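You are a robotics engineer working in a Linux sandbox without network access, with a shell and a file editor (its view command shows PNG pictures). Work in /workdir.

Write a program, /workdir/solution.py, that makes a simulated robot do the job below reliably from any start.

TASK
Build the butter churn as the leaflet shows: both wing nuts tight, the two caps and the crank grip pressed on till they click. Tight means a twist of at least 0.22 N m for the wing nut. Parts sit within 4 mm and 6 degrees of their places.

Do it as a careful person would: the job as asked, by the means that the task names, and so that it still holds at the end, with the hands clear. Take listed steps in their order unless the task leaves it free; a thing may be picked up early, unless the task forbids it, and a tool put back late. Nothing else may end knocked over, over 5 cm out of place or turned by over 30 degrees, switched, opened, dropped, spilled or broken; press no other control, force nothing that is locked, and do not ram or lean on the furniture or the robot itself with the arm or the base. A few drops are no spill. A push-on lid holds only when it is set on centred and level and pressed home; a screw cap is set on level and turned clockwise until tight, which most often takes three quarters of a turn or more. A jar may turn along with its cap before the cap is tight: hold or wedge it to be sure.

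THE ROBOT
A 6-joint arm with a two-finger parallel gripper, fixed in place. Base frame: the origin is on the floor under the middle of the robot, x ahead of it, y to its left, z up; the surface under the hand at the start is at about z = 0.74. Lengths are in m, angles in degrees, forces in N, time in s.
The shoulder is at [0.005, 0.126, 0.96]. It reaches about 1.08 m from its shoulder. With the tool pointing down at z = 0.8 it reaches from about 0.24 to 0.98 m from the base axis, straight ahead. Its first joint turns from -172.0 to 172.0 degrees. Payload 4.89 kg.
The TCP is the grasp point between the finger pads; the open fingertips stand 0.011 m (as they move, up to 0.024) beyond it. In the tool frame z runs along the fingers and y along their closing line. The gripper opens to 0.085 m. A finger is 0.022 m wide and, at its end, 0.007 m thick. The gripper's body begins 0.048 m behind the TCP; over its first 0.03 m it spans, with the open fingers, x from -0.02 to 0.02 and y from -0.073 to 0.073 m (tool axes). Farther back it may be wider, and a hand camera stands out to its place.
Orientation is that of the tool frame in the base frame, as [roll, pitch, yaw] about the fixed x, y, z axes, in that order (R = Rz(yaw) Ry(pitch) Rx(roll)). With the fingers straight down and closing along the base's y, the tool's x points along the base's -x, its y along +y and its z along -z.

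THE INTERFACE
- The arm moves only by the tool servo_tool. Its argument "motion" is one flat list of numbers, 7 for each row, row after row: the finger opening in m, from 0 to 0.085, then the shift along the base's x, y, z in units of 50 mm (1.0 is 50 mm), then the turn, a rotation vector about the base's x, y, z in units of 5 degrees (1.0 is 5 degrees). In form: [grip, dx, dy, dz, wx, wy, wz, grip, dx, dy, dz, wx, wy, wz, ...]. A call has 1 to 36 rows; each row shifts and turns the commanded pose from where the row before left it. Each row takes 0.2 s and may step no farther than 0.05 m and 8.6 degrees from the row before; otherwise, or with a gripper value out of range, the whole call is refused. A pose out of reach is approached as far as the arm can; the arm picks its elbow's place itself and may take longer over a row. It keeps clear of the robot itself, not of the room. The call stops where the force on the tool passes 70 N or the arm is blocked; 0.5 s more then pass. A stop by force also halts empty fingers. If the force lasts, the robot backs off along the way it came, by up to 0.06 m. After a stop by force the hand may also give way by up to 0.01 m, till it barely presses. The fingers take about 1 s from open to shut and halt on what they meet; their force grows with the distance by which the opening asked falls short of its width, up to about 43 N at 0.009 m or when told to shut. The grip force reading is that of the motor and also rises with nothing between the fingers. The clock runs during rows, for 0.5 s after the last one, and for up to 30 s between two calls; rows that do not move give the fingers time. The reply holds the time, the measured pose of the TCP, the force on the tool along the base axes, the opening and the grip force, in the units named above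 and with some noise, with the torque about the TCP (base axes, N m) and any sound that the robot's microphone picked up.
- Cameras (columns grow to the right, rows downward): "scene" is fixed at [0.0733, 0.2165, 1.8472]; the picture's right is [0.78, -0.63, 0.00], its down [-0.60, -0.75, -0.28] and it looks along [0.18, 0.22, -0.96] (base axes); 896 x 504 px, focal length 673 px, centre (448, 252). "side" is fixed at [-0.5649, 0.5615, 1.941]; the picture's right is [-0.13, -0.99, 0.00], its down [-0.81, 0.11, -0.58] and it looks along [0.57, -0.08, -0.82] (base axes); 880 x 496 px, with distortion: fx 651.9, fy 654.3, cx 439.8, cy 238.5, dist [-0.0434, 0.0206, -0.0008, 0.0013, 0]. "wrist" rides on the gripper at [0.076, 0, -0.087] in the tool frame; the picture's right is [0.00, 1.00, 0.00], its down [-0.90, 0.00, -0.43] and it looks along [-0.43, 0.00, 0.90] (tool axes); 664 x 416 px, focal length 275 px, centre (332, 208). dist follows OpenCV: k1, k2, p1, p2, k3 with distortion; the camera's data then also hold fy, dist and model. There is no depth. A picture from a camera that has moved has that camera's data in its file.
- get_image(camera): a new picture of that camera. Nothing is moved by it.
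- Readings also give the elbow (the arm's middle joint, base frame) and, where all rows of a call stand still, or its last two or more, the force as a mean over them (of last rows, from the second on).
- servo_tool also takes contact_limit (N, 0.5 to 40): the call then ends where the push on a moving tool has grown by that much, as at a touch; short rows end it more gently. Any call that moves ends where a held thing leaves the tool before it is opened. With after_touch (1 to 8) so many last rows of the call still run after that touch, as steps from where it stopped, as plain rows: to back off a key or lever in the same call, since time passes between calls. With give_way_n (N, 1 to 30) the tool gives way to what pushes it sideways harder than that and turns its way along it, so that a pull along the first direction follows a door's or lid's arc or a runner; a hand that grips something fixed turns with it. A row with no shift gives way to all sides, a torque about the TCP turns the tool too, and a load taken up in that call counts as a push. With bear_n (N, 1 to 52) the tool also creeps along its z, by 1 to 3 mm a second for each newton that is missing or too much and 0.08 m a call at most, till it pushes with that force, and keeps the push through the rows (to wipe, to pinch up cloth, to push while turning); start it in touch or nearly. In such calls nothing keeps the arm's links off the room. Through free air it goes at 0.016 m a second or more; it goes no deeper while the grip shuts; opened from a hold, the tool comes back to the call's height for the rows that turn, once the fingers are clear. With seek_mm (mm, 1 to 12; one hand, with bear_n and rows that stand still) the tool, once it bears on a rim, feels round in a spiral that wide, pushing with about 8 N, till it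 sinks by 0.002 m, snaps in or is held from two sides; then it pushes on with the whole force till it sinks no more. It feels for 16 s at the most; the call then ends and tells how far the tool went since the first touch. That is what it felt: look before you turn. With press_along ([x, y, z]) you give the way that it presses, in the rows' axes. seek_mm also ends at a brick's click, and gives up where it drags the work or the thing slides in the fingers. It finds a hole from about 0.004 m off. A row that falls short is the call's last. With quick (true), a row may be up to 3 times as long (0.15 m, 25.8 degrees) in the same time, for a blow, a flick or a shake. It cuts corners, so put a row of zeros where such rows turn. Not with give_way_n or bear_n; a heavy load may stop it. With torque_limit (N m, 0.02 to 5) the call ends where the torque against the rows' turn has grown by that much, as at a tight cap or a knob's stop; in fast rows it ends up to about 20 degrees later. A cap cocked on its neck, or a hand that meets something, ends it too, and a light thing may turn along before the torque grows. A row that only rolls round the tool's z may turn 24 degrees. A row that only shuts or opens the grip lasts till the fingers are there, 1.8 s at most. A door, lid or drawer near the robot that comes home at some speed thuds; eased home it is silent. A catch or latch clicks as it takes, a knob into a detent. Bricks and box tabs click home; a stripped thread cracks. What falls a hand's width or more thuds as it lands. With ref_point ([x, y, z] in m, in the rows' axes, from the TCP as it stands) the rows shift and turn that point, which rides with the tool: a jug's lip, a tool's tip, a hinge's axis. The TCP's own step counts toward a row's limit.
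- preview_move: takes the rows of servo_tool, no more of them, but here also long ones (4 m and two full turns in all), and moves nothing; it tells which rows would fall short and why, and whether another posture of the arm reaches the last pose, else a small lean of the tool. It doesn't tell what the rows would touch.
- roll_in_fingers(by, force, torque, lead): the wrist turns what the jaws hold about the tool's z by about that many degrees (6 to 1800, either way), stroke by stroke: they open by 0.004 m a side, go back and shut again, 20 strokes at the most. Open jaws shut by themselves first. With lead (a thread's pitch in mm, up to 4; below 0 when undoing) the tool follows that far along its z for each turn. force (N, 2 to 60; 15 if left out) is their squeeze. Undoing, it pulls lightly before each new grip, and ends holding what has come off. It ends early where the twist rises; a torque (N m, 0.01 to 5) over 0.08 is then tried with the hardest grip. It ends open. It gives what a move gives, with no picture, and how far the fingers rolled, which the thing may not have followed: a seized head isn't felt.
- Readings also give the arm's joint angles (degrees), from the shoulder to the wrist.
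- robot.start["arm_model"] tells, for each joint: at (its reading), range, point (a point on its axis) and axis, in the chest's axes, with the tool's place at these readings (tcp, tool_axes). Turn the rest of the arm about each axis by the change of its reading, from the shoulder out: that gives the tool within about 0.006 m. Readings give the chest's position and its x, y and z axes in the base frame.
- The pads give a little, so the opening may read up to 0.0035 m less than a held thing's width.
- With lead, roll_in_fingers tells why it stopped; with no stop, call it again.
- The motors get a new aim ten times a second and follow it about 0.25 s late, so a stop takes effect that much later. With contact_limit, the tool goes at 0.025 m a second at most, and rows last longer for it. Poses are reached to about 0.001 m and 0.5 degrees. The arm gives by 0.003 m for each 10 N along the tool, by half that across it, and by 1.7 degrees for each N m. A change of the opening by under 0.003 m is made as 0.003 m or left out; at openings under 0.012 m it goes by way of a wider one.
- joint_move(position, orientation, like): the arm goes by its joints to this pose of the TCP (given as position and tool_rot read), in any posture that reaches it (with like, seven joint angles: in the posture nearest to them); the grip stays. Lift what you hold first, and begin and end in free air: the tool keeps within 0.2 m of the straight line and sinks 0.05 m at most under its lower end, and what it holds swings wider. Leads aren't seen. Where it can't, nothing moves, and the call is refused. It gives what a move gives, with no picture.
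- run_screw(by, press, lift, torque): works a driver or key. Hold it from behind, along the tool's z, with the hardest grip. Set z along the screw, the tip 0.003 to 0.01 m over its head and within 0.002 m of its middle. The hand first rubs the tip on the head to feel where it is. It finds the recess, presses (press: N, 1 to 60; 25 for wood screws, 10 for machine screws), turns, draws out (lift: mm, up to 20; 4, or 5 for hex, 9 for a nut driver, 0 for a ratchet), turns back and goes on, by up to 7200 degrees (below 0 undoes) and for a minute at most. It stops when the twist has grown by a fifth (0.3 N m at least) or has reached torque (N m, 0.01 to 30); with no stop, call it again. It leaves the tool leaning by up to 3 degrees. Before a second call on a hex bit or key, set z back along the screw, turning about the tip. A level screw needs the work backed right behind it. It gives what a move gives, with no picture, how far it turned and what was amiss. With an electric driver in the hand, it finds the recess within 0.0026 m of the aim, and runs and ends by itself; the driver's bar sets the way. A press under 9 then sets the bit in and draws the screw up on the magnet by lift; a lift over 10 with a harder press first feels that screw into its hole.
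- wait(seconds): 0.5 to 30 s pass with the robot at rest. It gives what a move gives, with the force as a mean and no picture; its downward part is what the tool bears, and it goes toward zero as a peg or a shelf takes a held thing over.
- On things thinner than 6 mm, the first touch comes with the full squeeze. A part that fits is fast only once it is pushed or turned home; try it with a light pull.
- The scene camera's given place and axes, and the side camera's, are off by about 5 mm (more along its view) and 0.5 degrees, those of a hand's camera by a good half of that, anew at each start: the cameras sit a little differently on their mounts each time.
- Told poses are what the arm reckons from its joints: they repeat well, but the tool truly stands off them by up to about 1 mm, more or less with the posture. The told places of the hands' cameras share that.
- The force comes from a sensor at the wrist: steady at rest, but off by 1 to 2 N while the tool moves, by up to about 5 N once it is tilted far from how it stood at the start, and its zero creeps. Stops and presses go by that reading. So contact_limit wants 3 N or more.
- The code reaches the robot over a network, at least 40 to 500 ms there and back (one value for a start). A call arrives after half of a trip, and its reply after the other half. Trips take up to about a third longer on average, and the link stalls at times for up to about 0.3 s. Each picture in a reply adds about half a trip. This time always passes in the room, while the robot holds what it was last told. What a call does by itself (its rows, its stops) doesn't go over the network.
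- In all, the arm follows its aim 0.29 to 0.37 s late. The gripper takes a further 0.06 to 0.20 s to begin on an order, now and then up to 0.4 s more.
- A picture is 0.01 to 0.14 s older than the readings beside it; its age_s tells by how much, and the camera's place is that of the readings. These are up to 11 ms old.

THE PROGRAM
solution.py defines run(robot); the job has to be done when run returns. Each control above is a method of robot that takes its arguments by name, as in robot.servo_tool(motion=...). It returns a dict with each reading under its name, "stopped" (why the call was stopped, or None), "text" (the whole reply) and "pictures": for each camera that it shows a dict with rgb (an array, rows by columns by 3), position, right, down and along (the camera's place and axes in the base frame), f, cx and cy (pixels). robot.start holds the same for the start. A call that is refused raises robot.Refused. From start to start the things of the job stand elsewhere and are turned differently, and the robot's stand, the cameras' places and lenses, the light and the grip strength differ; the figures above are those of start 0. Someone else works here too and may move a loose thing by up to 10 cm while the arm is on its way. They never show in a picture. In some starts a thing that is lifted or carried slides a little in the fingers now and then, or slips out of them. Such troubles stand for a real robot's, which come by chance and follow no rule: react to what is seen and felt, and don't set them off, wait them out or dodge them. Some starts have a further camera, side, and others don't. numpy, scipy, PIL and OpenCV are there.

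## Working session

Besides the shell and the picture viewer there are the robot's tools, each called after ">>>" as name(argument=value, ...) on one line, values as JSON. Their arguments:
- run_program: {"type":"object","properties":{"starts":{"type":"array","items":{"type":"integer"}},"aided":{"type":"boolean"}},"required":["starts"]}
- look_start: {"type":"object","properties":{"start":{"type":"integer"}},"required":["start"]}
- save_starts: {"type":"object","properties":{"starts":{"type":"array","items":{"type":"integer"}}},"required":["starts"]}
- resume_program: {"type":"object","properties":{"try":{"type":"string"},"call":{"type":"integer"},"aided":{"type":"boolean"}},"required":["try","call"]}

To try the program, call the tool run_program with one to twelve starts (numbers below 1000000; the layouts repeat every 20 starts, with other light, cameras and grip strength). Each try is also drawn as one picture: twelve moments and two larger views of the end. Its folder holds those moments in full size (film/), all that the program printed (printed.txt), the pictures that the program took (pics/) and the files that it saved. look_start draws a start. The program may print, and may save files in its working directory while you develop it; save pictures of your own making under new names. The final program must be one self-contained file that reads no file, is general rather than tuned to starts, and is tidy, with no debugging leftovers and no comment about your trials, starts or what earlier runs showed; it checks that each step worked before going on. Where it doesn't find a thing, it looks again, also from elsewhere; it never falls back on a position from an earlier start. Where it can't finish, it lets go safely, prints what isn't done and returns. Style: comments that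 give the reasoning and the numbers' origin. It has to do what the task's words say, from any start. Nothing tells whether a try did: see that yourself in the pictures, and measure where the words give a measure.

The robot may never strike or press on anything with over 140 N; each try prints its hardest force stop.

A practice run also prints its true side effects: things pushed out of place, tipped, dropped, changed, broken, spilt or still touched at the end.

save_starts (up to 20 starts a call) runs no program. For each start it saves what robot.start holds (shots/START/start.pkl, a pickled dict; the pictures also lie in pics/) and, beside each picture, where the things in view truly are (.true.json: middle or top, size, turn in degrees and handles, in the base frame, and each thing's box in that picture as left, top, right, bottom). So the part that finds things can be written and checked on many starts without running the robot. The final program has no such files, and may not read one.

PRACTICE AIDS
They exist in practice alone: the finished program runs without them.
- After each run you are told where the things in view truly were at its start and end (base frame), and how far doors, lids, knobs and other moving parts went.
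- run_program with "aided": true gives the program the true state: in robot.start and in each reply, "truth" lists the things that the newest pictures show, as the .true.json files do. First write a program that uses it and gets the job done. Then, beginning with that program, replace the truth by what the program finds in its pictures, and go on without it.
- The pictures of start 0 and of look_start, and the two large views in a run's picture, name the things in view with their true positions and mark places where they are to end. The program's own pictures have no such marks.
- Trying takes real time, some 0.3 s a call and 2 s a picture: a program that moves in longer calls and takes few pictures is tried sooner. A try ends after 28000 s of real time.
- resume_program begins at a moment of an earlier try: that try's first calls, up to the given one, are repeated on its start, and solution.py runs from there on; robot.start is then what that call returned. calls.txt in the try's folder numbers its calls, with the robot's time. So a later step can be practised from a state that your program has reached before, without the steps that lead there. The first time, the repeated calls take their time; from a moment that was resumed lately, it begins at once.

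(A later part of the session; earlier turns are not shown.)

```bash
cd /workdir; ls; wc -l src/*.py; ls runs | tail -20
```

```text
__pycache__
dev
pics
runs
shots
solution.py
src
start0
   68 src/1_geometry.py
  168 src/2_shapes.py
  268 src/3_vision.py
  145 src/4_arm.py
  177 src/5_bench.py
  487 src/6_job.py
 1313 total
024_start3
024_start4
024_start5
024_start6
024_start8
024_start9
025_start11
026_start11
027_start0
027_start11
027_start12
027_start15
027_start16
027_start17
027_start18
027_start19
027_start2
027_start5
027_start7
027_start8
```

```bash
cd /workdir; cat src/1_geometry.py src/4_arm.py
```

```text
"""Builds the butter churn of the leaflet, guided by the wrist camera and the wrist's force sensor.

Every part is modelled as a stack of flat slabs. A part is found by matching the model's outline and
colour to pictures from above, and measured by fitting the model's edges to closer pictures. It is
measured again in the fingers, brought onto its seat under a force limit, and looked at once more
after the hand has let go.

Lengths are in mm, angles in degrees, forces in N. A pose is a 4 x 4 matrix. The "hand" frame is the
tool frame turned upright: origin at the TCP, z up along the fingers, y along their closing line and
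x the way the wrist camera looks (the hand's "heading").
"""
from copy import copy

import cv2
import numpy as np
from numpy.linalg import inv, norm
from scipy.spatial.transform import Rotation


class Trouble(Exception):
    """A step did not work; the message says how."""


# ---------------------------------------------------------------------------------------- geometry

def frame(place=(0, 0, 0), turn=(0, 0, 0)):
    """The pose with this origin and this rotation vector."""
    pose = np.eye(4)
    pose[:3, :3] = Rotation.from_rotvec(turn, degrees=True).as_matrix()
    pose[:3, 3] = place
    return pose


def at(x=0.0, y=0.0, z=0.0, yaw=0.0):
    return frame((x, y, z), (0, 0, yaw))


def apply(pose, points):
    return np.asarray(points, float) @ pose[:3, :3].T + pose[:3, 3]


def turn_of(pose):
    return Rotation.from_matrix(pose[:3, :3]).as_rotvec(degrees=True)


def yaw_of(pose):
    return np.degrees(np.arctan2(pose[1, 0] - pose[0, 1], pose[0, 0] + pose[1, 1]))


def tilt_of(pose):
    return np.degrees(np.arccos(min(pose[2, 2], 1.0)))


def level(pose):
    return at(*pose[:3, 3], yaw_of(pose))


def wrap(angle, period=360.0):
    return (angle + period / 2) % period - period / 2


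def bearing(point):
    return np.degrees(np.arctan2(point[1], point[0]))


def towards(angle):
    return np.array([np.cos(np.radians(angle)), np.sin(np.radians(angle))])

# --------------------------------------------------------------------------------------------- arm

def shoulder_angle(point):
    """The first joint's angle with the TCP above `point`: its axis is at x = 60, the wrist 134 beside the arm."""
    offset = np.asarray(point)[:2] - [60, 0]
    return bearing(offset) - np.degrees(np.arcsin(min(134 / norm(offset), 1)))


def wrist_roll(hand):
    """The last joint's angle; it stops at about 170 either way."""
    return wrap(shoulder_angle(hand[:3, 3]) - yaw_of(hand))


def within_reach(hand):
    """The pose, drawn in or pushed out to where the arm reaches with the fingers down.

    Upper arm and forearm span 817 from the shoulder at z = 960 to a wrist 242 above and 100 behind the TCP.
    Close by, the wrist would meet the robot's body; preview_move gave those limits.
    """
    place, height = hand[:2, 3], hand[2, 3]
    place = place * max(np.interp(height, [800, 900, 1020, 1110], [310, 355, 420, 435]) / norm(place), 1)
    farthest = np.hypot(np.sqrt(812 ** 2 - (height + 242 - 960) ** 2) + 100, 134)
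    place = [60, 0] + (place - [60, 0]) * min(farthest / norm(place - [60, 0]), 1)
    return at(*place - hand[:2, 3]) @ hand


def path(start, goal, pace, ease=False):
    """Poses on the straight way to `goal`, at most `pace` and 8 degrees apart, rolling the way the wrist can."""
    swing = (shoulder_angle(goal[:3, 3]) - shoulder_angle(start[:3, 3])) - (wrist_roll(goal) - wrist_roll(start))
    leans = [turn_of(inv(level(pose)) @ pose) for pose in (start, goal)]
    count = max(norm((goal - start)[:3, 3]) / pace, (abs(swing) + norm(leans[1] - leans[0])) / 8)
    shares = np.linspace(0, 1, int(count * (1.6 if ease else 1)) + 2)[1:]
    if ease:
        shares = (1 - np.cos(np.pi * shares)) / 2
    return [at(*(start + share * (goal - start))[:3, 3], yaw_of(start) + share * swing)
            @ frame(turn=leans[0] + share * (leans[1] - leans[0])) for share in shares]


class Arm:
    """Moves the hand and keeps its latest readings."""

    def __init__(self, robot):
        self.robot, self.mount, self.opening = robot, MOUNT, OPEN
        self.clicks = 0   # push fits heard to snap on, less those heard to pop off
        self.read(robot.start)
        self.aim = self.pose   # rows add to the commanded pose, which the readings miss by up to 0.6

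    def read(self, reply):
        tool = frame(1000 * np.array(reply["position"]))
        tool[:3, :3] = Rotation.from_euler("xyz", reply["tool_rot"], degrees=True).as_matrix()
        self.pose = tool @ inv(TOOL)
        self.width = 1000 * reply["gripper_width"]
        self.force, self.torque = np.array(reply["ft_force"]), np.array(reply["ft_torque"])
        self.stopped, self.text = reply["stopped"], reply["text"]
        heard = " ".join(line for line in self.text.splitlines() if line.startswith("heard"))
        self.clicks += heard.count("snap") - heard.count("pop")

    def run(self, poses, **limits):
        """Sends one row for each pose. Returns whether the robot cut the call short."""
        for first in range(0, len(poses), 36):
            rows, aims = [], [self.aim]
            for pose in poses[first:first + 36]:
                # The robot rounds a row to 0.1; rounding here keeps the sum of the rows known.
                shift, turn = (pose - aims[-1])[:3, 3].round(1), turn_of(pose @ inv(aims[-1])).round(1)
                rows += [self.opening / 1000, *shift / 50, *turn / 5]
                aims.append(frame(aims[-1][:3, 3] + shift, turn) @ at(*-aims[-1][:3, 3]) @ aims[-1])
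            try:
                self.read(self.robot.servo_tool(motion=[float(value) for value in rows], **limits))
            except self.robot.Refused as refusal:
                raise Trouble(f"the robot refused a move ({refusal})") from refusal
            self.aim = self.pose if self.stopped or "bear_n" in limits else aims[-1]
            if self.stopped:
                if "on the row's line" in self.text:   # after a touch, the command keeps its sideways miss
                    nearest = min(aims, key=lambda aim: norm((aim - self.pose)[:3, 3]))
                    self.aim = at(z=(self.pose - nearest)[2, 3]) @ nearest
                return True
        return False

    def move(self, *goals, pace=45):
        """Goes through free air by way of `goals`, and rests at the last so that the readings are steady."""
        for _ in range(2):   # a second time if the reckoned aim proves wrong, as it may after a push
            poses = [self.aim]
            for goal in goals:
                poses += path(poses[-1], goal, pace, ease=True) + [goal]
            if self.run([within_reach(pose) for pose in poses[1:] + [goal]]):
                raise Trouble(f"a move was cut short ({self.stopped})")
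            miss = norm((self.pose - goal)[:3, 3])
            if miss < 2:
                return
            self.aim, goals = self.pose, [goal]
            if "out of reach" in self.text:   # as near as it gets: good enough for a look, and a touch is felt anyway
                return
        if miss > 4:
            raise Trouble("the arm fell short of its aim")

    def feel(self, goal, limit, doubt=4.0):
        """Goes towards `goal` until the push has grown by `limit`. Returns how far short of it the hand stopped.

        A fingertip that meets something rigid strikes with about 4 N for each mm a second. So the hand
        goes at 15 mm a second, and at 6 over the last stretch, of length `doubt`, where it expects to touch.
        """
        way = (goal - self.aim)[:3, 3]
        near = at(*-way * min(doubt / (norm(way) + 1e-9), 1)) @ goal
        self.run(path(self.aim, near, 3) + path(near, goal, 1.2), contact_limit=limit)
        return (self.pose - goal)[2, 3]

    def lift(self, height, pace=45):
        self.move(within_reach(at(z=height) @ self.aim), pace=pace)

    def roll(self, goal, pace, about=(0, 0, 0), sink=0.0, **limits):
        """Rolls about the vertical through `about` (hand frame) until the last joint is at `goal`.

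        A rising joint angle is clockwise from above. The first row stands still, and so lasts until
        the fingers are at their opening.
        """
        turn, axis = wrist_roll(self.aim) - goal, at(*apply(self.aim, about))
        return self.run([axis @ at(z=-sink * share, yaw=turn * share) @ inv(axis) @ self.aim
                         for share in np.linspace(0, 1, int(abs(turn) / pace) + 2)], **limits)

    def set_opening(self, opening):
        self.opening = float(np.clip(opening, 0, OPEN))
        self.run([self.aim] * 3)

    def settle(self, goal, point, tolerance):
        """Brings `point` (hand frame) to within `tolerance` of where `goal` has it, in x and y.

        The arm ends each move up to 0.6 off its aim and ignores smaller corrections, but the readings
        show the miss, and it differs with each approach. So the hand steps aside and comes back.
        """
        self.move(goal)
        for turn in range(0, 12 * 137, 137):
            if norm((apply(self.pose, point) - apply(goal, point))[:2]) < tolerance * (1 + turn / 1500):
                break
            # A miss that keeps its direction is an error in the reckoned aim; a quarter of each is put down to that.
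            self.aim = at(*(self.pose - self.aim)[:3, 3] / 4) @ self.aim
            self.run([at(*3 * towards(turn), 1) @ goal, goal, goal, goal])

    def look(self):
        picture = self.robot.get_image(camera="wrist")["pictures"]["wrist"]
        hand = self.pose.copy()
        # The picture's axes tell the hand's turn more finely than the readings' tenths of a degree.
        axes = np.transpose([picture["right"], picture["down"], picture["along"]])
        hand[:3, :3] = Rotation.from_matrix(axes @ MOUNT[:3, :3].T).as_matrix()
        return View(picture, hand, self.mount, self.width)
```

```bash
cd /workdir; cat src/5_bench.py
```

```text
# ------------------------------------------------------------------------------------------- bench

TABLE = 740.0
SURVEY_HEIGHT = 1025.0   # of the TCP: the open fingertips pass 9 over the leaflet, the tallest thing on the table
KIT = [POT, LID, SEAT, BRIDGE, WHEEL, DASHER, DASHER, GEAR, WASHER, BUSH, GRIP, SPACER, AXLE_CAP, SHAFT_CAP,
       NUT, NUT, SHAFT]
ON_STICKS = (SEAT, WASHER, BRIDGE)          # flat parts are laid out on wooden sticks, 8 high, to be gripped
PITCH = {WHEEL: 12, GEAR: 30, DASHER: 60}   # turns by which a part's teeth or blades repeat


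class Thing:
    """A part on the bench and where it was last seen."""

    def __init__(self, shape, pose):
        self.shape, self.pose, self.built = shape, pose, False

    def covers(self, pose):
        return self.shape.clearance(apply(inv(self.pose), [[*pose[:2, 3], self.pose[2, 3]]]))[0] < 0 \
            or norm((pose - self.pose)[:2, 3]) < min(self.shape.radius, 50)


def identify(shape, pose, views, others):
    """Fits the shape near `pose` to the nearest views. Returns the pose and a score from 0 to 1."""
    middle = apply(pose, [0, 0, shape.height / 2])
    views = sorted((view for view in views if view.shows(view.project(middle))),
                   key=lambda view: norm(view.eye[:2] - middle[:2]))[:4]
    if len(views) < 2:   # only from two places can a thing be told from its picture on the leaflet
        return pose, 0.0
    lean = 6 if shape is BRIDGE else 0   # long enough to lie across a tray's rim
    rise = 0 if shape is SHAFT else 5    # its upright edges tell nothing of its height
    pose, share = fit(shape, pose, views, (3, 3, rise, lean, lean, 5 if shape.period else 0), others,
                      reaches=(8, 6, 4, 3, 2, 2) if shape.radius > 45 else (4, 3, 2, 2))
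    return pose, share * np.sqrt(colour_match(shape, pose, views))


def best_fit(shape, starts, views, spread, others=(), **options):
    """Like fit, from several starting poses. The first start wins unless another is clearly better."""
    spread = np.array(spread) * [1, 1, 1, 1, 1, shape.period != ROUND]
    fits = [fit(shape, pose, views, spread, others, **options) for pose in starts]
    return max(fits, key=lambda result: result[1] + 0.02 * (result is fits[0]))


def with_turns(shape, poses):
    """The poses, each also turned either way: a fit bridges only a third of a tooth, or about 8 degrees."""
    third = min(PITCH.get(shape, 45), 45) / 3
    turns = (0, -third, third) if 0 < shape.period and shape.radius < 45 else (0,)
    return [pose @ at(yaw=turn) for pose in poses for turn in turns]


def true_turn(shape, pose, view):
    """Of the turns in which its teeth or blades look alike, the one whose pin or square hole a view from above shows."""
    twins = [pose @ at(yaw=turn) for turn in range(0, shape.period, PITCH[shape])]
    if shape is WHEEL:   # the steel pin mirrors the red wheel, but for its top
        top = np.c_[circle(2, 0, CRANK_Y), np.full(72, shape.height)]
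        colours = np.array([sample(view.image, view.project(apply(twin, top))).mean(0) for twin in twins])
        return twins[np.argmin(colours[:, 0] / colours.sum(1))]
    hole = Shape("hole", 90, Slab(shape.height, shape.height, diamond(8.1)))
    return max(twins, key=lambda twin: fit(hole, twin, [view], (0.3, 0.3, 0.5, 0, 0, 0.5), reaches=(2, 2))[1])


def leans(pose, view):
    """Poses that the shaft may have: it stands loose in its socket, with its tip up to 14 off either way."""
    upright = level(pose)
    tips = scan(Shape("tip", 90, *SHAFT.slabs[2:]), view, upright[2, 3], upright[:2, 3], 14, count=8)
    turns = [np.degrees(np.cross([0, 0, 1], (tip - upright)[:3, 3])) / SHAFT.height for tip in tips]
    return [frame(upright[:3, 3], turn) @ at(yaw=yaw_of(upright)) for turn in [(0, 0, 0), *turns]]


class Bench:
    """Knows where things are, and moves the hand between them."""

    def __init__(self, robot):
        self.arm = Arm(robot)
        self.things = []
        self.held, self.in_hand = None, None

    def others(self, thing=None):
        """What may be in the way of `thing`, the part in the fingers included."""
        if self.held:
            self.held.pose = self.arm.pose @ self.in_hand
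        return [other for other in self.things if other is not thing]

    def safe_height(self, start, end):
        """The lowest TCP height at which the hand and its load pass over everything between two places."""
        hang, girth = finger_length(self.arm.width), 60.0
        if self.held:
            hang = max(hang, -self.in_hand[2, 3]) + self.held.shape.radius * np.sin(np.radians(tilt_of(self.in_hand)))
            girth = max(girth, norm(self.in_hand[:2, 3]) + self.held.shape.radius)
        way, height = np.linspace(start[:2, 3], end[:2, 3], 40), TABLE + 30 + hang
        for thing in self.others(self.held):
            gap = norm(way - thing.pose[:2, 3], axis=1).min() - thing.shape.radius
            top = thing.pose[2, 3] + thing.shape.height + 15
            # The camera stands out to 110 from the fingers, but no lower than 50 above the TCP.
            height = max(height, top + hang if gap < girth + 10 else top - 50 if gap < 120 else 0)
        return height

    def travel(self, goal):
        """Up, across and down to `goal`; where the hand dips in between things, it feels its way."""
        start = self.arm.aim
        height = max(self.safe_height(start, goal), start[2, 3], goal[2, 3])
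        corners = [within_reach(at(z=height - pose[2, 3]) @ pose) for pose in (start, goal) if pose[2, 3] < height - 1]
        dip = max(self.safe_height(goal, goal) - 12 - goal[2, 3], 0)
        self.arm.move(*corners, at(z=dip) @ goal)
        if dip and self.arm.run(path(self.arm.aim, goal, 4) + [goal], contact_limit=8):
            raise Trouble("the hand met something on its way down")

    def rise(self):
        """Straight up until the hand and its load are above all that stands there."""
        self.arm.lift(max(self.safe_height(self.arm.aim, self.arm.aim) - self.arm.aim[2, 3], 0), pace=20)

    def survey(self, places, heading):
        """Pictures from high above these places."""
        views, height = [], SURVEY_HEIGHT
        if self.held:
            height -= self.in_hand[2, 3]
        else:
            self.arm.opening = OPEN
        for place in places:
            self.travel(within_reach(at(*place[:2], height, heading)))
            views.append(self.arm.look())
            for slab in self.held.shape.slabs if self.held else ():
                views[-1].cover(apply(self.arm.pose @ self.in_hand,
                                      [(*xy, z) for xy in slab.loops[0] for z in (slab.bottom, slab.top)]))
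        return views

    def spot(self, shape, views, searched):
        """Looks for a loose part of this shape, not yet known, in the `searched` ones of the views."""
        base = TABLE + (10 if shape in ON_STICKS else 4 if shape in KIT else 0)   # a tray's floor is 4 thick
        known, tried = self.others(self.held), []
        best, best_score = None, 0.42   # true parts score 0.5 to 0.9, look-alikes under 0.4
        for view in searched:
            for pose in scan(shape, view, base, view.hand[:2, 3], 230, count=4):
                if any(thing.covers(pose) for thing in known) or any(norm(pose - old) < 2 for old in tried):
                    continue
                tried.append(pose)
                pose, score = identify(shape, pose, views, known)
                if score > best_score and TABLE - 4 < pose[2, 3] < TABLE + 35:
                    best, best_score = pose, score
        if best is None:
            return None
        self.things.append(Thing(shape, best))
        return self.things[-1]

    def search(self, shape, around):
        """Looks for a part from above `around`, then from ever farther off."""
        views = []
        for distance, count in ((40, 2), (200, 6), (400, 12)):
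            for angle in bearing(around) + 90 + np.arange(count) * 360 / count:
                place = around[:2] + distance * towards(angle)
                views += self.survey([place], bearing(place))
                thing = len(views) > 1 and self.spot(shape, views, views[-2:])
                if thing:
                    return thing, views
        raise Trouble(f"the {shape.name} is nowhere to be seen")

    def take_stock(self):
        """Finds the stand and the parts beside it, and calibrates the camera on the way."""
        # The scene camera was put up to watch the work, so the search begins where it points.
        scene = self.arm.robot.start["pictures"]["scene"]
        eye, along = 1000 * np.array(scene["position"]), np.array(scene["along"])
        self.arm.lift(max(SURVEY_HEIGHT - self.arm.pose[2, 3], 0))
        stand, views = self.search(STAND, eye + along * (TABLE - eye[2]) / along[2])
        # The stand looks the same from both sides; its y axis is taken to point away from the robot.
        if abs(wrap(yaw_of(stand.pose) + 90 - bearing(stand.pose[:2, 3]))) > 90:
            stand.pose = stand.pose @ at(yaw=180)
        stand.built = True
        # One view covers about 400 x 300; these overlap, so that all within an arm's length is seen twice.
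        places = [(side * x, y, 0) for side in (-1, 1) for x, y in ((210, -130), (380, -90), (380, 130), (210, 110))[::-side]]
        sides = self.survey(apply(stand.pose, places), yaw_of(stand.pose) + 90)
        views += sides
        self.arm.mount = calibrate(views)
        for view in views:
            view.mount = self.arm.mount
        stand.pose, _ = identify(STAND, stand.pose, views, ())
        for shape in KIT:
            self.spot(shape, views, sides)
```

```bash
cd /workdir; cat src/6_job.py
```

```text
# --------------------------------------------------------------------------------------------- job

def at_headings(headings):
    return [(0, 0, heading) for heading in headings]


def by_wall(radius):
    """Holds with one finger inside a ring's wall and one outside."""
    return [(*radius * towards(heading - 90), heading) for heading in range(0, 360, 15)]


ANY_WAY = at_headings(range(0, 360, 15))
ON_FLATS = at_headings(np.arange(22.5, 360, 45))   # hubs feel eight-sided, and turn if taken off their flats


class Step:
    """One part's way from the tray to its seat.

    seat:    the part it ends on, and where its origin then is in that part's frame
    peg:     likewise for what its underside meets first on the way down
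    width:   what the pads close on
    tips:    the fingertips' height above the part's underside
    holds:   where the hand may take it: (x, y, heading) in the part's frame
    heading: the hand's best heading at the seat, in the stand's frame (90 is away from the robot)
    play:    how well it has to be lined up with its peg
    rest:    how far above its seat it stops until it is pressed or screwed home
    """

    def __init__(self, shape, seat, peg, width, tips, holds=ANY_WAY, heading=90, play=0.35, rest=0.0):
        self.shape, self.seat, self.peg, self.width, self.tips = shape, seat, peg, width, tips
        self.holds, self.heading, self.play, self.rest = holds, heading, play, rest


SHAFT_TIP = (SHAFT, (0, 0, 173))
AXLE_TIP = (BRIDGE, (0, AXLE_Y, 50))
RING_TOP = (STAND, (0, 0, 36))
# The leaflet's order. Headings 5 and 35 take the hand past the posts; 160 leaves the wrist room to turn a nut.
STEPS = [
    Step(SEAT, (STAND, (0, 0, 24)), RING_TOP, 15, 1.5, by_wall(42.9), heading=5, play=0.8),
    Step(POT, (STAND, (0, 0, 29)), RING_TOP, 4, 75, by_wall(56.5), heading=35, play=0.6),
    Step(SHAFT, (POT, (0, 0, 3.5)), (POT, (0, 0, 17.3)), 8, 128, at_headings((45, 135, 225, 315)), heading=45),
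    Step(DASHER, (POT, (0, 0, 25)), SHAFT_TIP, 23, 13, ON_FLATS),
    Step(SPACER, (POT, (0, 0, 45)), SHAFT_TIP, 22, 10),
    Step(DASHER, (POT, (0, 0, 65)), SHAFT_TIP, 23, 13, ON_FLATS),
    Step(LID, (POT, (0, 0, 99)), SHAFT_TIP, 28.5, 12),
    Step(BRIDGE, (STAND, (0, 0, 156)), (STAND, (0, 0, 206)), 32, 2,   # the shaft is the first it meets
         [(x, 0, heading) for x in (-30, 30) for heading in (0, 180)]),
    Step(WASHER, (BRIDGE, (0, AXLE_Y, 12)), AXLE_TIP, 26, -4),
    Step(BUSH, (BRIDGE, (0, 0, 4)), SHAFT_TIP, 23, 7.5, rest=7),
    *(Step(NUT, (STAND, (x, 0, 168)), (STAND, (x, 0, 179.5)), 17, 3, at_headings((-22.5, 157.5)), heading=160, rest=7.2)
      for x in (POST_X, -POST_X)),
    Step(GEAR, (BRIDGE, (0, 0, 16)), SHAFT_TIP, 19, 13.5, ON_FLATS),
    Step(WHEEL, (BRIDGE, (0, AXLE_Y, 16)), AXLE_TIP, 26, 13.5, ON_FLATS),
    Step(AXLE_CAP, (BRIDGE, (0, AXLE_Y, 40)), AXLE_TIP, 22, 3, rest=1.8),
    Step(SHAFT_CAP, (SHAFT, (0, 0, 163.5)), SHAFT_TIP, 17, 3, rest=1.3),
    Step(GRIP, (WHEEL, (0, CRANK_Y, 12)), (WHEEL, (0, CRANK_Y, 34.3)), 19, 17, rest=1.8),
]
CLICKING = (AXLE_CAP, SHAFT_CAP, GRIP)
TIGHT = 0.33       # N m: the 0.22 asked for, with room for the thread's own drag (0.03) and the sensor's noise
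STROKE_END = 110   # the last joint's angle at which a stroke on a nut ends, 60 short of its stop
PAST_WINGS = 46    # the opening at which the fingers turn freely round a nut's wings (span 33)
RISING_FORCES = (10, 17, 24, 31, 38, 45, 52, 52)   # push fits take 5 to 45 N; the robot presses with 52 at most
SEEN = 0.35        # share of a part's edges; it gets 0.45 to 0.9 where it is, and under 0.3 where it isn't


def hand_points(opening):
    """Points all over the hand, its camera behind and the box on its front, in the hand frame."""
    blocks = [*hand_blocks(opening), *np.array([[(-105, -20, 60), (-20, 20, 70)], [(-40, -40, 80), (40, 40, 85)],
                                                [(30, -22, 76), (58, 22, 80)]])]
    return np.vstack([np.stack(np.meshgrid(*(np.linspace(a, b, int((b - a) / 7) + 2) for a, b in zip(low, high))),
                               -1).reshape(-1, 3) for low, high in blocks])


def wood_under(hand, width, view):
    """The share of the ground swept by the shutting fingers where the view shows a stick in their way."""
    top = TABLE + 12
    if hand[2, 3] - finger_length(width) > top + 0.5:
        return 0.0
    ground = [(x, side * (width / 2 + y), top - hand[2, 3])
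              for x in range(-15, 16, 3) for y in range(1, 17, 2) for side in (-1, 1)]
    return np.mean(likeness(sample(view.image, view.project(apply(hand, ground))), WOOD) > 0.6)


class Job(Bench):
    """Takes the parts one by one and builds them in."""

    def __init__(self, robot):
        super().__init__(robot)
        self.taken_from = None       # where the part in the fingers stood
        self.placed = None           # the present step's part, once it is let go on its seat
        self.blocked_headings = []   # at which the fingers met something on their way to the present part

    # ---- where things belong

    def built(self, shape):
        return next(thing for thing in self.things if thing.shape is shape and thing.built)

    def spot_on(self, where):
        """The level pose, turned like the stand, at a point given in a built part's frame."""
        shape, point = where
        return at(*apply(self.built(shape).pose, point), yaw_of(self.built(STAND).pose))

    def seat(self, step):
        """The part's pose on its seat. The wheel is turned so that a gap meets the gear's tooth."""
        seat = self.spot_on(step.seat)
        if step.shape is WHEEL:
            off = wrap(yaw_of(self.built(GEAR).pose) - yaw_of(seat), PITCH[GEAR])
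            return seat @ at(yaw=-off * PITCH[WHEEL] / PITCH[GEAR])
        return seat

    def seated_hand(self, step, in_hand):
        """The hand's pose with the part on its seat, in the turn that suits the hand best."""
        seat = self.seat(step)
        period = 5 if step.shape is NUT else step.shape.period or 5
        hands = [seat @ at(yaw=turn) @ inv(in_hand) for turn in np.arange(0, 360, period)]
        return min(hands, key=lambda hand: abs(wrap(yaw_of(hand) - yaw_of(seat) - step.heading)))

    # ---- looking

    def overlook(self, point, heading, radius=0.0, aside=0.0):
        """A picture from as straight above `point` as shows all within `radius` of it."""
        distance = max(130.0, 2 * radius)
        # The picture's edge is 11 degrees behind the vertical.
        back = max(radius + 8 - 0.19 * distance, 0)
        hand = at(*point, heading) @ at(-MOUNT[0, 3] - back, aside, distance - MOUNT[2, 3])
        hand[2, 3] = max(hand[2, 3], self.safe_height(hand, at(*point)))
        self.travel(within_reach(hand))
        return self.arm.look()

    def measure(self, thing, views, spread, starts=(), **options):
        """Fits a thing anew, and keeps the result if the views do show it. Returns whether they do."""
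        pose, share = best_fit(thing.shape, [thing.pose, *starts], views, spread, self.others(thing), **options)
        if share > SEEN:
            thing.pose = pose
        return share > SEEN

    def holding(self, step):
        return self.held is not None and abs(self.arm.width - step.width) < 3.5

    def check_hold(self, step, view):
        """Measures the part in the fingers. Returns how far it has slid since it was last measured."""
        if not self.holding(step):
            raise Trouble("it is not in the fingers")
        shape, pads = step.shape, view.hand @ at(z=-18)
        # The pads fix its place across the closing line; along them it can slide and swing.
        pose, share = best_fit(shape, [view.hand @ self.in_hand], [view], (0.5, 0.3, 0.5, 0.7, 0.7, 2), pivot=pads)
        slid = [pads @ frame((x, 0, z), (0, swing, 0)) @ at(z=18) @ self.in_hand
                for x, z, swing in ((0, 0, 0), (0, -4, 0), (0, -9, 0), (3, -2, 0), (-3, -2, 0), (0, 0, 8), (0, 0, -8))]
        other, other_share = best_fit(shape, with_turns(shape, slid), [view], (2, 0.3, 2, 1, 4, 3), pivot=pads,
                                      reaches=(8, 5, 3, 2, 2))
        if other_share > share + 0.08:
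            pose, share = other, other_share
        if share < SEEN:
            return 0.0
        before, self.in_hand = self.in_hand, inv(view.hand) @ pose
        return norm((self.in_hand - before)[:3, 3])

    def find_stand_again(self):
        """Looks for the stand from above, with the large parts that are built on it and have gone with it."""
        stand, things = self.built(STAND), self.things
        large = [thing for thing in things if thing.built and thing.shape.radius > 45]
        churn = Shape("stand", max(thing.shape.period for thing in large),
                      *(slab.moved(inv(stand.pose) @ thing.pose) for thing in large for slab in thing.shape.slabs))
        self.things = [thing for thing in things if not thing.built]
        try:
            found = self.search(churn, stand.pose[:3, 3])[0].pose
        finally:
            self.things = things
        turn = wrap(yaw_of(found) - yaw_of(stand.pose), churn.period)
        shift = at(*found[:2, 3], stand.pose[2, 3], yaw_of(stand.pose) + turn) @ inv(stand.pose)
        for thing in things:
            if thing.built:
                thing.pose = shift @ thing.pose

    # ---- picking up

    def room(self, hand, opening, things):
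        """How far the hand stays from these things."""
        points = apply(hand, hand_points(opening))
        return min(thing.shape.clearance(apply(inv(thing.pose), points)).min() for thing in things)

    def choose_hold(self, step, thing, view=None):
        """The hand's pose in the part's frame: clear of the neighbours, camera towards the robot if it can be."""
        options = []
        for x, y, turn in step.holds:
            hold = at(x, y, step.tips + finger_length(step.width), turn)
            hand, seated = thing.pose @ hold, self.seated_hand(step, inv(hold))
            if max(abs(wrist_roll(hand)), abs(wrist_roll(seated))) > 160 or norm(within_reach(hand) - hand) > 0.1:
                continue
            room = self.room(hand, step.width + 16, self.others(thing))
            own = self.room(hand, step.width + 16, [thing])
            tried = sum(abs(wrap(yaw_of(hand) - heading, 180)) < 30 for heading in self.blocked_headings)
            wood = wood_under(hand, step.width, view) if view else 0
            # In degrees of heading: a mm too close to a neighbour weighs 30, a mm of reach 0.5, 1 % of wood 30.
            cost = (abs(wrap(yaw_of(hand) - bearing(hand[:2, 3])))
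                    + abs(wrap(yaw_of(seated) - yaw_of(self.built(STAND).pose) - step.heading))
                    + 30 * max(10 - room, 0) + 100 * max(1 - own, 0) + 0.5 * norm(hand[:2, 3])
                    + 3000 * wood + 200 * tried)
            options.append((cost, len(options), hold))
        if not options:
            raise Trouble("it lies out of reach")
        return min(options)[2]

    def find(self, step):
        """The next loose part for this step, and a picture from just above it."""
        shape, around = step.shape, self.built(STAND).pose[:3, 3]
        thing = next((thing for thing in self.things if thing.shape is shape and not thing.built), None)
        for _ in range(5):
            thing = thing or self.search(shape, around)[0]
            before, lean = thing.pose, 0.5 * (shape is BRIDGE)
            heading = yaw_of(before @ self.choose_hold(step, thing))
            view = self.overlook(apply(before, [0, 0, shape.height]), heading, shape.radius)
            starts = with_turns(shape, [before, *scan(shape, view, before[2, 3], before[:2, 3], 15, count=1)])
            if not self.measure(thing, [view], (2, 2, 0.3, lean, lean, 3), starts):
                print(f"The {shape.name} is no longer where it was.")
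                self.things.remove(thing)
                thing, around = None, before[:3, 3]
            elif norm((thing.pose - before)[:3, 3]) < 8:   # else the picture is a slanted one, and is taken anew
                if shape in PITCH:
                    thing.pose = true_turn(shape, thing.pose, view)
                return thing, view
        raise Trouble("it can't be made out from close by")

    def pick(self, step):
        arm, shape = self.arm, step.shape
        thing, top_view = self.find(step)
        hold = self.choose_hold(step, thing, top_view)
        above = at(z=shape.height - step.tips + 6)
        arm.opening = step.width + 16
        self.travel(thing.pose @ above @ hold)
        view = arm.look()
        # Two views give its height too; it may have come off its stick.
        lean, others = 2 * (shape is BRIDGE), self.others(thing)
        spread = np.array((2, 2, 2 * (shape is not SHAFT), lean, lean, 3 * (shape.period != ROUND)))
        starts = [at(z=-fall) @ thing.pose for fall in ((0, 8) if shape in ON_STICKS else (0,))]
        pose, _ = best_fit(shape, starts, [top_view, view], spread, others, reaches=(4, 3, 2, 2))
        # The new picture has to show it on its own, for it may have been moved since the first.
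        if fit(shape, pose, [view], spread / 4, others, reaches=(2, 2))[1] < SEEN - 0.05:
            raise Trouble("it has moved")
        thing.pose = pose
        arm.settle(pose @ above @ hold, (0, 0, -20), 0.6)
        spare = max(-step.tips, 0)   # fingertips that are to reach below the part may meet the ground first
        if arm.feel(pose @ hold, 6, 4 + spare) > 2 + spare:
            self.blocked_headings.append(yaw_of(arm.pose))
            raise Trouble("the fingers met something on their way down")
        if arm.stopped:   # they grow longer as they shut
            arm.run([at(z=1.2) @ arm.aim])
        arm.set_opening(step.width - 10)   # 9 short of its width gives the full squeeze
        self.held, self.in_hand, self.taken_from = thing, inv(arm.pose) @ pose, pose
        self.in_hand[1, 3] = inv(hold)[1, 3]   # the pads have centred it
        if not self.holding(step):
            raise Trouble("the fingers have missed it")
        arm.lift(25, pace=10)
        self.check_hold(step, arm.look())

    # ---- building in

    def hover(self, step):
        """The hand's pose with the part 7 above its peg, and its square hole turned like the shaft."""
        peg = self.spot_on(step.peg)
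        off = wrap(yaw_of(self.built(SHAFT).pose) - yaw_of(peg), 90) if step.shape in (DASHER, GEAR) else 0
        return peg @ at(z=7, yaw=off) @ inv(self.spot_on(step.seat)) @ self.seated_hand(step, self.in_hand)

    def line_up(self, step):
        arm, host = self.arm, self.built(step.peg[0])
        # The shaft stands loose in its socket: its foot stays, but it leans and turns.
        spread = np.array((0.3, 0.3, 0, 1.5, 1.5, 3) if host.shape is SHAFT else (1, 1, 0.2, 0, 0, 0.3 + (host.shape is WHEEL)))
        free = host.shape is SHAFT and not any(thing.shape is LID and thing.built for thing in self.things)
        for attempt in range(2):
            peg, heading = self.spot_on(step.peg)[:3, 3], yaw_of(self.seated_hand(step, self.in_hand))
            if step.shape is BRIDGE:   # it would hide the stand from straight above, and its arm hides one side
                views = [self.overlook(peg, heading, POST_X + 10, -70 * self.in_hand[1, 1])]
            else:                      # a slanted view shows a free shaft's lean
                views = [self.overlook(peg, heading, aside=aside) for aside in ((40, 0) if free else (0,))]
            self.check_hold(step, views[-1])
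            if self.measure(host, views, spread, leans(host.pose, views[-1]) if free else ()) or attempt:
                break
            self.find_stand_again()
        for _ in range(3):
            self.travel(self.hover(step))
            view = arm.look()
            if self.check_hold(step, view) < 1.5:
                break
        # Part and peg in one picture: what is wrong with the camera is now wrong with both alike.
        host.pose, _ = fit(host.shape, host.pose, [view], spread / 4, self.others(host), reaches=(3, 2, 2))
        arm.settle(self.hover(step), self.in_hand[:3, 3], step.play)

    def lower(self, step):
        """Feels the part down onto its seat, or as far as the hand can follow it."""
        arm = self.arm
        goal = at(z=step.rest) @ self.seated_hand(step, self.in_hand)
        if step.peg is SHAFT_TIP:   # the shaft's tip must stay 4 below the palm; the part slides down the rest
            goal[2, 3] = max(goal[2, 3], self.spot_on(SHAFT_TIP)[2, 3] - 44)
        # The fingertips must stay above the seat, and the outer one can't follow the rubber seat into the stand's ring.
        floor = self.spot_on(RING_TOP if step.shape is SEAT else step.seat)[2, 3]
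        goal[2, 3] = max(goal[2, 3], floor + finger_length(step.width) + 0.7)
        if step.rest:               # it has to be felt to touch, so that it stands firmly
            goal[2, 3] -= 1.5
        # Straight down for the first 20 of the peg; only then over to the seat's own place and turn.
        down, over = (goal - arm.aim)[2, 3], (goal - arm.aim)[:2, 3]
        if down > -33:
            ways = [at(z=down)]
        elif norm(over) < 2.5:
            ways = [at(z=-27)]
        else:   # a leaning shaft is stood upright by its round tip, before the square meets the hole
            ways = [at(z=-13), at(*over, -14), at(*over, -27)]
        for target in [way @ arm.aim for way in ways] + ([goal] if down <= -33 else []):
            for sway in (1.0, 2.0, None):
                if arm.feel(target, 5) < (3.5 if step.rest else 2):
                    break
                if sway is None or not self.holding(step):
                    raise Trouble("it won't go onto its seat")
                self.coax(step, sway)

    def coax(self, step, sway):
        """Bears on a part that has caught with about 5 N (1.7 deep), and circles and twists it by `sway`."""
        middle = at(*apply(self.arm.aim, self.in_hand[:3, 3]))
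        twist = 3.5 * sway * (step.shape in PITCH)
        ways = [at(*sway * towards(angle), -1.7, twist * np.sin(np.radians(2 * angle))) for angle in range(0, 360, 30)]
        ways += ways[::-1] + [at(z=-1.7)] * 2   # there and back, or the shaft is rolled round in its bush
        self.arm.run([middle @ way @ inv(middle) @ self.arm.aim for way in ways])

    def let_go(self, step):
        """Opens the hand; the part now counts as built in. A nut is first started on its thread (1.25 a turn)."""
        arm, seat = self.arm, self.seat(step)
        if step.shape is NUT:
            arm.run([at(z=-1) @ arm.aim] * 2)
            sink = (STROKE_END - wrist_roll(arm.aim)) / 360 * 1.25
            arm.roll(STROKE_END, 8, self.in_hand[:3, 3], sink, torque_limit=TIGHT)
        self.placed, self.held = self.held, None
        self.placed.pose, self.placed.built = at(*seat[:3, 3], yaw_of(arm.pose @ self.in_hand)), True
        arm.set_opening(PAST_WINGS if step.shape is NUT else step.width + 10)
        self.rise()

    def take_back(self, reason):
        """The part that was let go is not on its seat after all, and is to be picked up anew."""
        self.placed.built, self.placed = False, None
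        raise Trouble(reason)

    def screw_home(self, step):
        """Turns the nut on, half a turn for each grip, until the twist has grown by TIGHT. That takes six turns."""
        arm, nut, seat = self.arm, self.placed, self.seat(step)

        def stroke_start(hand):   # the nut can be gripped alike after each half turn
            return STROKE_END - 180 + wrap(wrist_roll(hand) - STROKE_END, 180)

        # The hand keeps its height; the arm gives easily by the 0.6 that the nut sinks in a stroke.
        hand = at(*seat[:2, 3], seat[2, 3] + step.tips + finger_length(step.width), yaw_of(nut.pose) - 22.5)
        hand = hand @ at(yaw=wrist_roll(hand) - stroke_start(hand))
        self.travel(hand)
        arm.settle(hand, (0, 0, 0), step.play)
        for _ in range(18):
            arm.set_opening(step.width - 10)
            if abs(arm.width - step.width) > 3.5:
                break
            arm.roll(STROKE_END, 10, torque_limit=TIGHT)
            nut.pose, arm.opening = at(*seat[:3, 3], yaw_of(arm.pose) + 22.5), PAST_WINGS
            if "torque grew" in arm.text:
                arm.set_opening(PAST_WINGS)
                self.rise()
                return
            arm.roll(stroke_start(arm.aim), 21)
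        arm.set_opening(PAST_WINGS)
        nut.pose = at(z=step.rest) @ nut.pose
        self.take_back("it has not taken its thread")

    def press(self, step, forces, clicks=np.inf):
        """Presses on a part with one force after the other, until `clicks` clicks have been heard in all.

        It takes the fingertips, for in the grip the part would slide at about 20 N; on the bush they stand
        astride the shaft's flats. Returns how far above its seat the part is then felt to be.
        """
        arm, bush = self.arm, step.shape is BUSH
        arm.opening = 12.5 if bush else 2
        home = self.spot_on(step.seat) @ at(z=step.shape.height + finger_length(arm.opening), yaw=45 if bush else 90)
        arm.run([arm.aim])
        self.travel(at(z=step.rest + 6) @ home)
        arm.feel(at(z=step.rest - 2.5) @ home, 4)
        for force in forces:
            if arm.clicks >= clicks or (arm.pose - home)[2, 3] < -4:
                break
            arm.run([arm.aim] * 5, bear_n=force)
        proud = (arm.pose - home)[2, 3]
        arm.run([arm.aim] * 4, bear_n=1)
        # As the load leaves the fingers the robot may stop, taking it for a lost part; a plain run shrugs that off.
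        arm.run([at(z=height) @ arm.aim for height in (6, 12, 12)])
        self.rise()
        return proud

    def press_home(self, step):
        """The bush, which is silent, gets the full push; the others no more than it takes to make them click."""
        due = [other for other in STEPS[:STEPS.index(step) + 1] if other.shape in CLICKING]
        proud = self.press(step, RISING_FORCES, len(due)) if due else self.press(step, (30, 50, 50))
        if abs(proud) > 3:
            self.placed.pose = at(z=max(proud, 0)) @ self.placed.pose
            self.take_back("it was not felt to go home")
        for earlier in due[:-1]:   # one of them may have popped off again
            if self.arm.clicks < len(due):
                self.press(earlier, RISING_FORCES, len(due))

    def confirm(self, step):
        """Checks in two pictures that the part is on its seat, within the 4 mm and 6 degrees allowed."""
        shape, thing, views = step.shape, self.placed, [self.arm.look()]
        views.append(self.overlook(apply(thing.pose, [0, 0, shape.height]), yaw_of(self.arm.aim), shape.radius))
        seat = at(*self.seat(step)[:3, 3], yaw_of(thing.pose))
        # The dark gap round the rubber seat makes it look larger, and so higher, than it is.
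        spread = (1, 1, 0.1, 0.3, 0.3, 0) if shape is SEAT else (1, 1, 0.5, 0.7, 0.7, 3)
        starts = leans(seat, views[1]) if shape is SHAFT else [at(z=up) @ seat for up in ((0,) if shape is SEAT else (0, 8, 16))]
        pose, share = best_fit(shape, starts, views, spread, self.others(thing))
        if share < SEEN:
            pose, share = best_fit(shape, starts, views[1:], spread, self.others(thing))
        if share < SEEN:
            if not step.rest:   # one that was felt to go home is fast, and must not be pulled at
                self.take_back("it is not seen on its seat")
            return
        turned = shape is WHEEL and abs(wrap(yaw_of(true_turn(shape, pose, views[1])) - yaw_of(self.seat(step)))) > 5
        if turned or norm((pose - seat)[:3, 3]) > 3.5 or tilt_of(pose) > 5:
            thing.pose = pose
            if step.rest:
                raise Trouble("it is not home yet")
            self.take_back("it sits off its place")
        thing.pose = pose if shape is SHAFT else at(*pose[:2, 3], seat[2, 3], yaw_of(pose))

    def attempt(self, step):
        """Takes the part on from where the last attempt left it."""
        if not self.held and not self.placed:
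            self.pick(step)
        if self.held:
            self.line_up(step)
            self.lower(step)
            self.let_go(step)
        if step.shape is NUT:
            self.screw_home(step)
        elif step.rest:
            self.press_home(step)
        if step.shape not in CLICKING:
            self.confirm(step)

    def recover(self, step):
        """After a trouble: lets the hand go free, and forgets a hold that it no longer has."""
        arm = self.arm
        arm.run([arm.aim] * 2)
        if self.held and not self.holding(step):
            self.held.pose, self.held = self.taken_from, None
        if not self.held:
            arm.set_opening(PAST_WINGS if step.shape is NUT else step.width + 16)
        arm.aim = arm.pose
        self.rise()

    def carry_out(self, step):
        self.placed, self.blocked_headings = None, []
        for attempts_left in range(4, -1, -1):
            try:
                return self.attempt(step)
            except Trouble as trouble:
                print(f"The {step.shape.name}: {trouble}.")
                self.recover(step)
                if not attempts_left:
                    raise Trouble(f"the {step.shape.name} could not be built in") from trouble

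    def withdraw(self):
        """Puts back what the hand still holds, and takes the hand clear."""
        arm = self.arm
        if self.held:
            back = self.taken_from @ inv(self.in_hand)
            self.travel(at(z=25) @ back)
            arm.feel(back, 5)
            self.held.pose, self.held = self.taken_from, None
            arm.set_opening(arm.width + 12)
        arm.lift(max(SURVEY_HEIGHT - arm.aim[2, 3], 0))


def run(robot):
    job, left = Job(robot), list(STEPS)
    try:
        job.take_stock()
        while left:
            job.carry_out(left[0])
            left.pop(0)
        unheard = len(CLICKING) - job.arm.clicks
        print("The churn is built." if unheard <= 0 else f"The churn is built, but {unheard} of its push fits did not click.")
    except Trouble as trouble:
        print(f"Given up: {trouble}. Not built in: {', '.join(step.shape.name for step in left)}.")
    try:
        job.withdraw()
    except Trouble as trouble:
        print(f"The hand could not be taken clear: {trouble}.")
```

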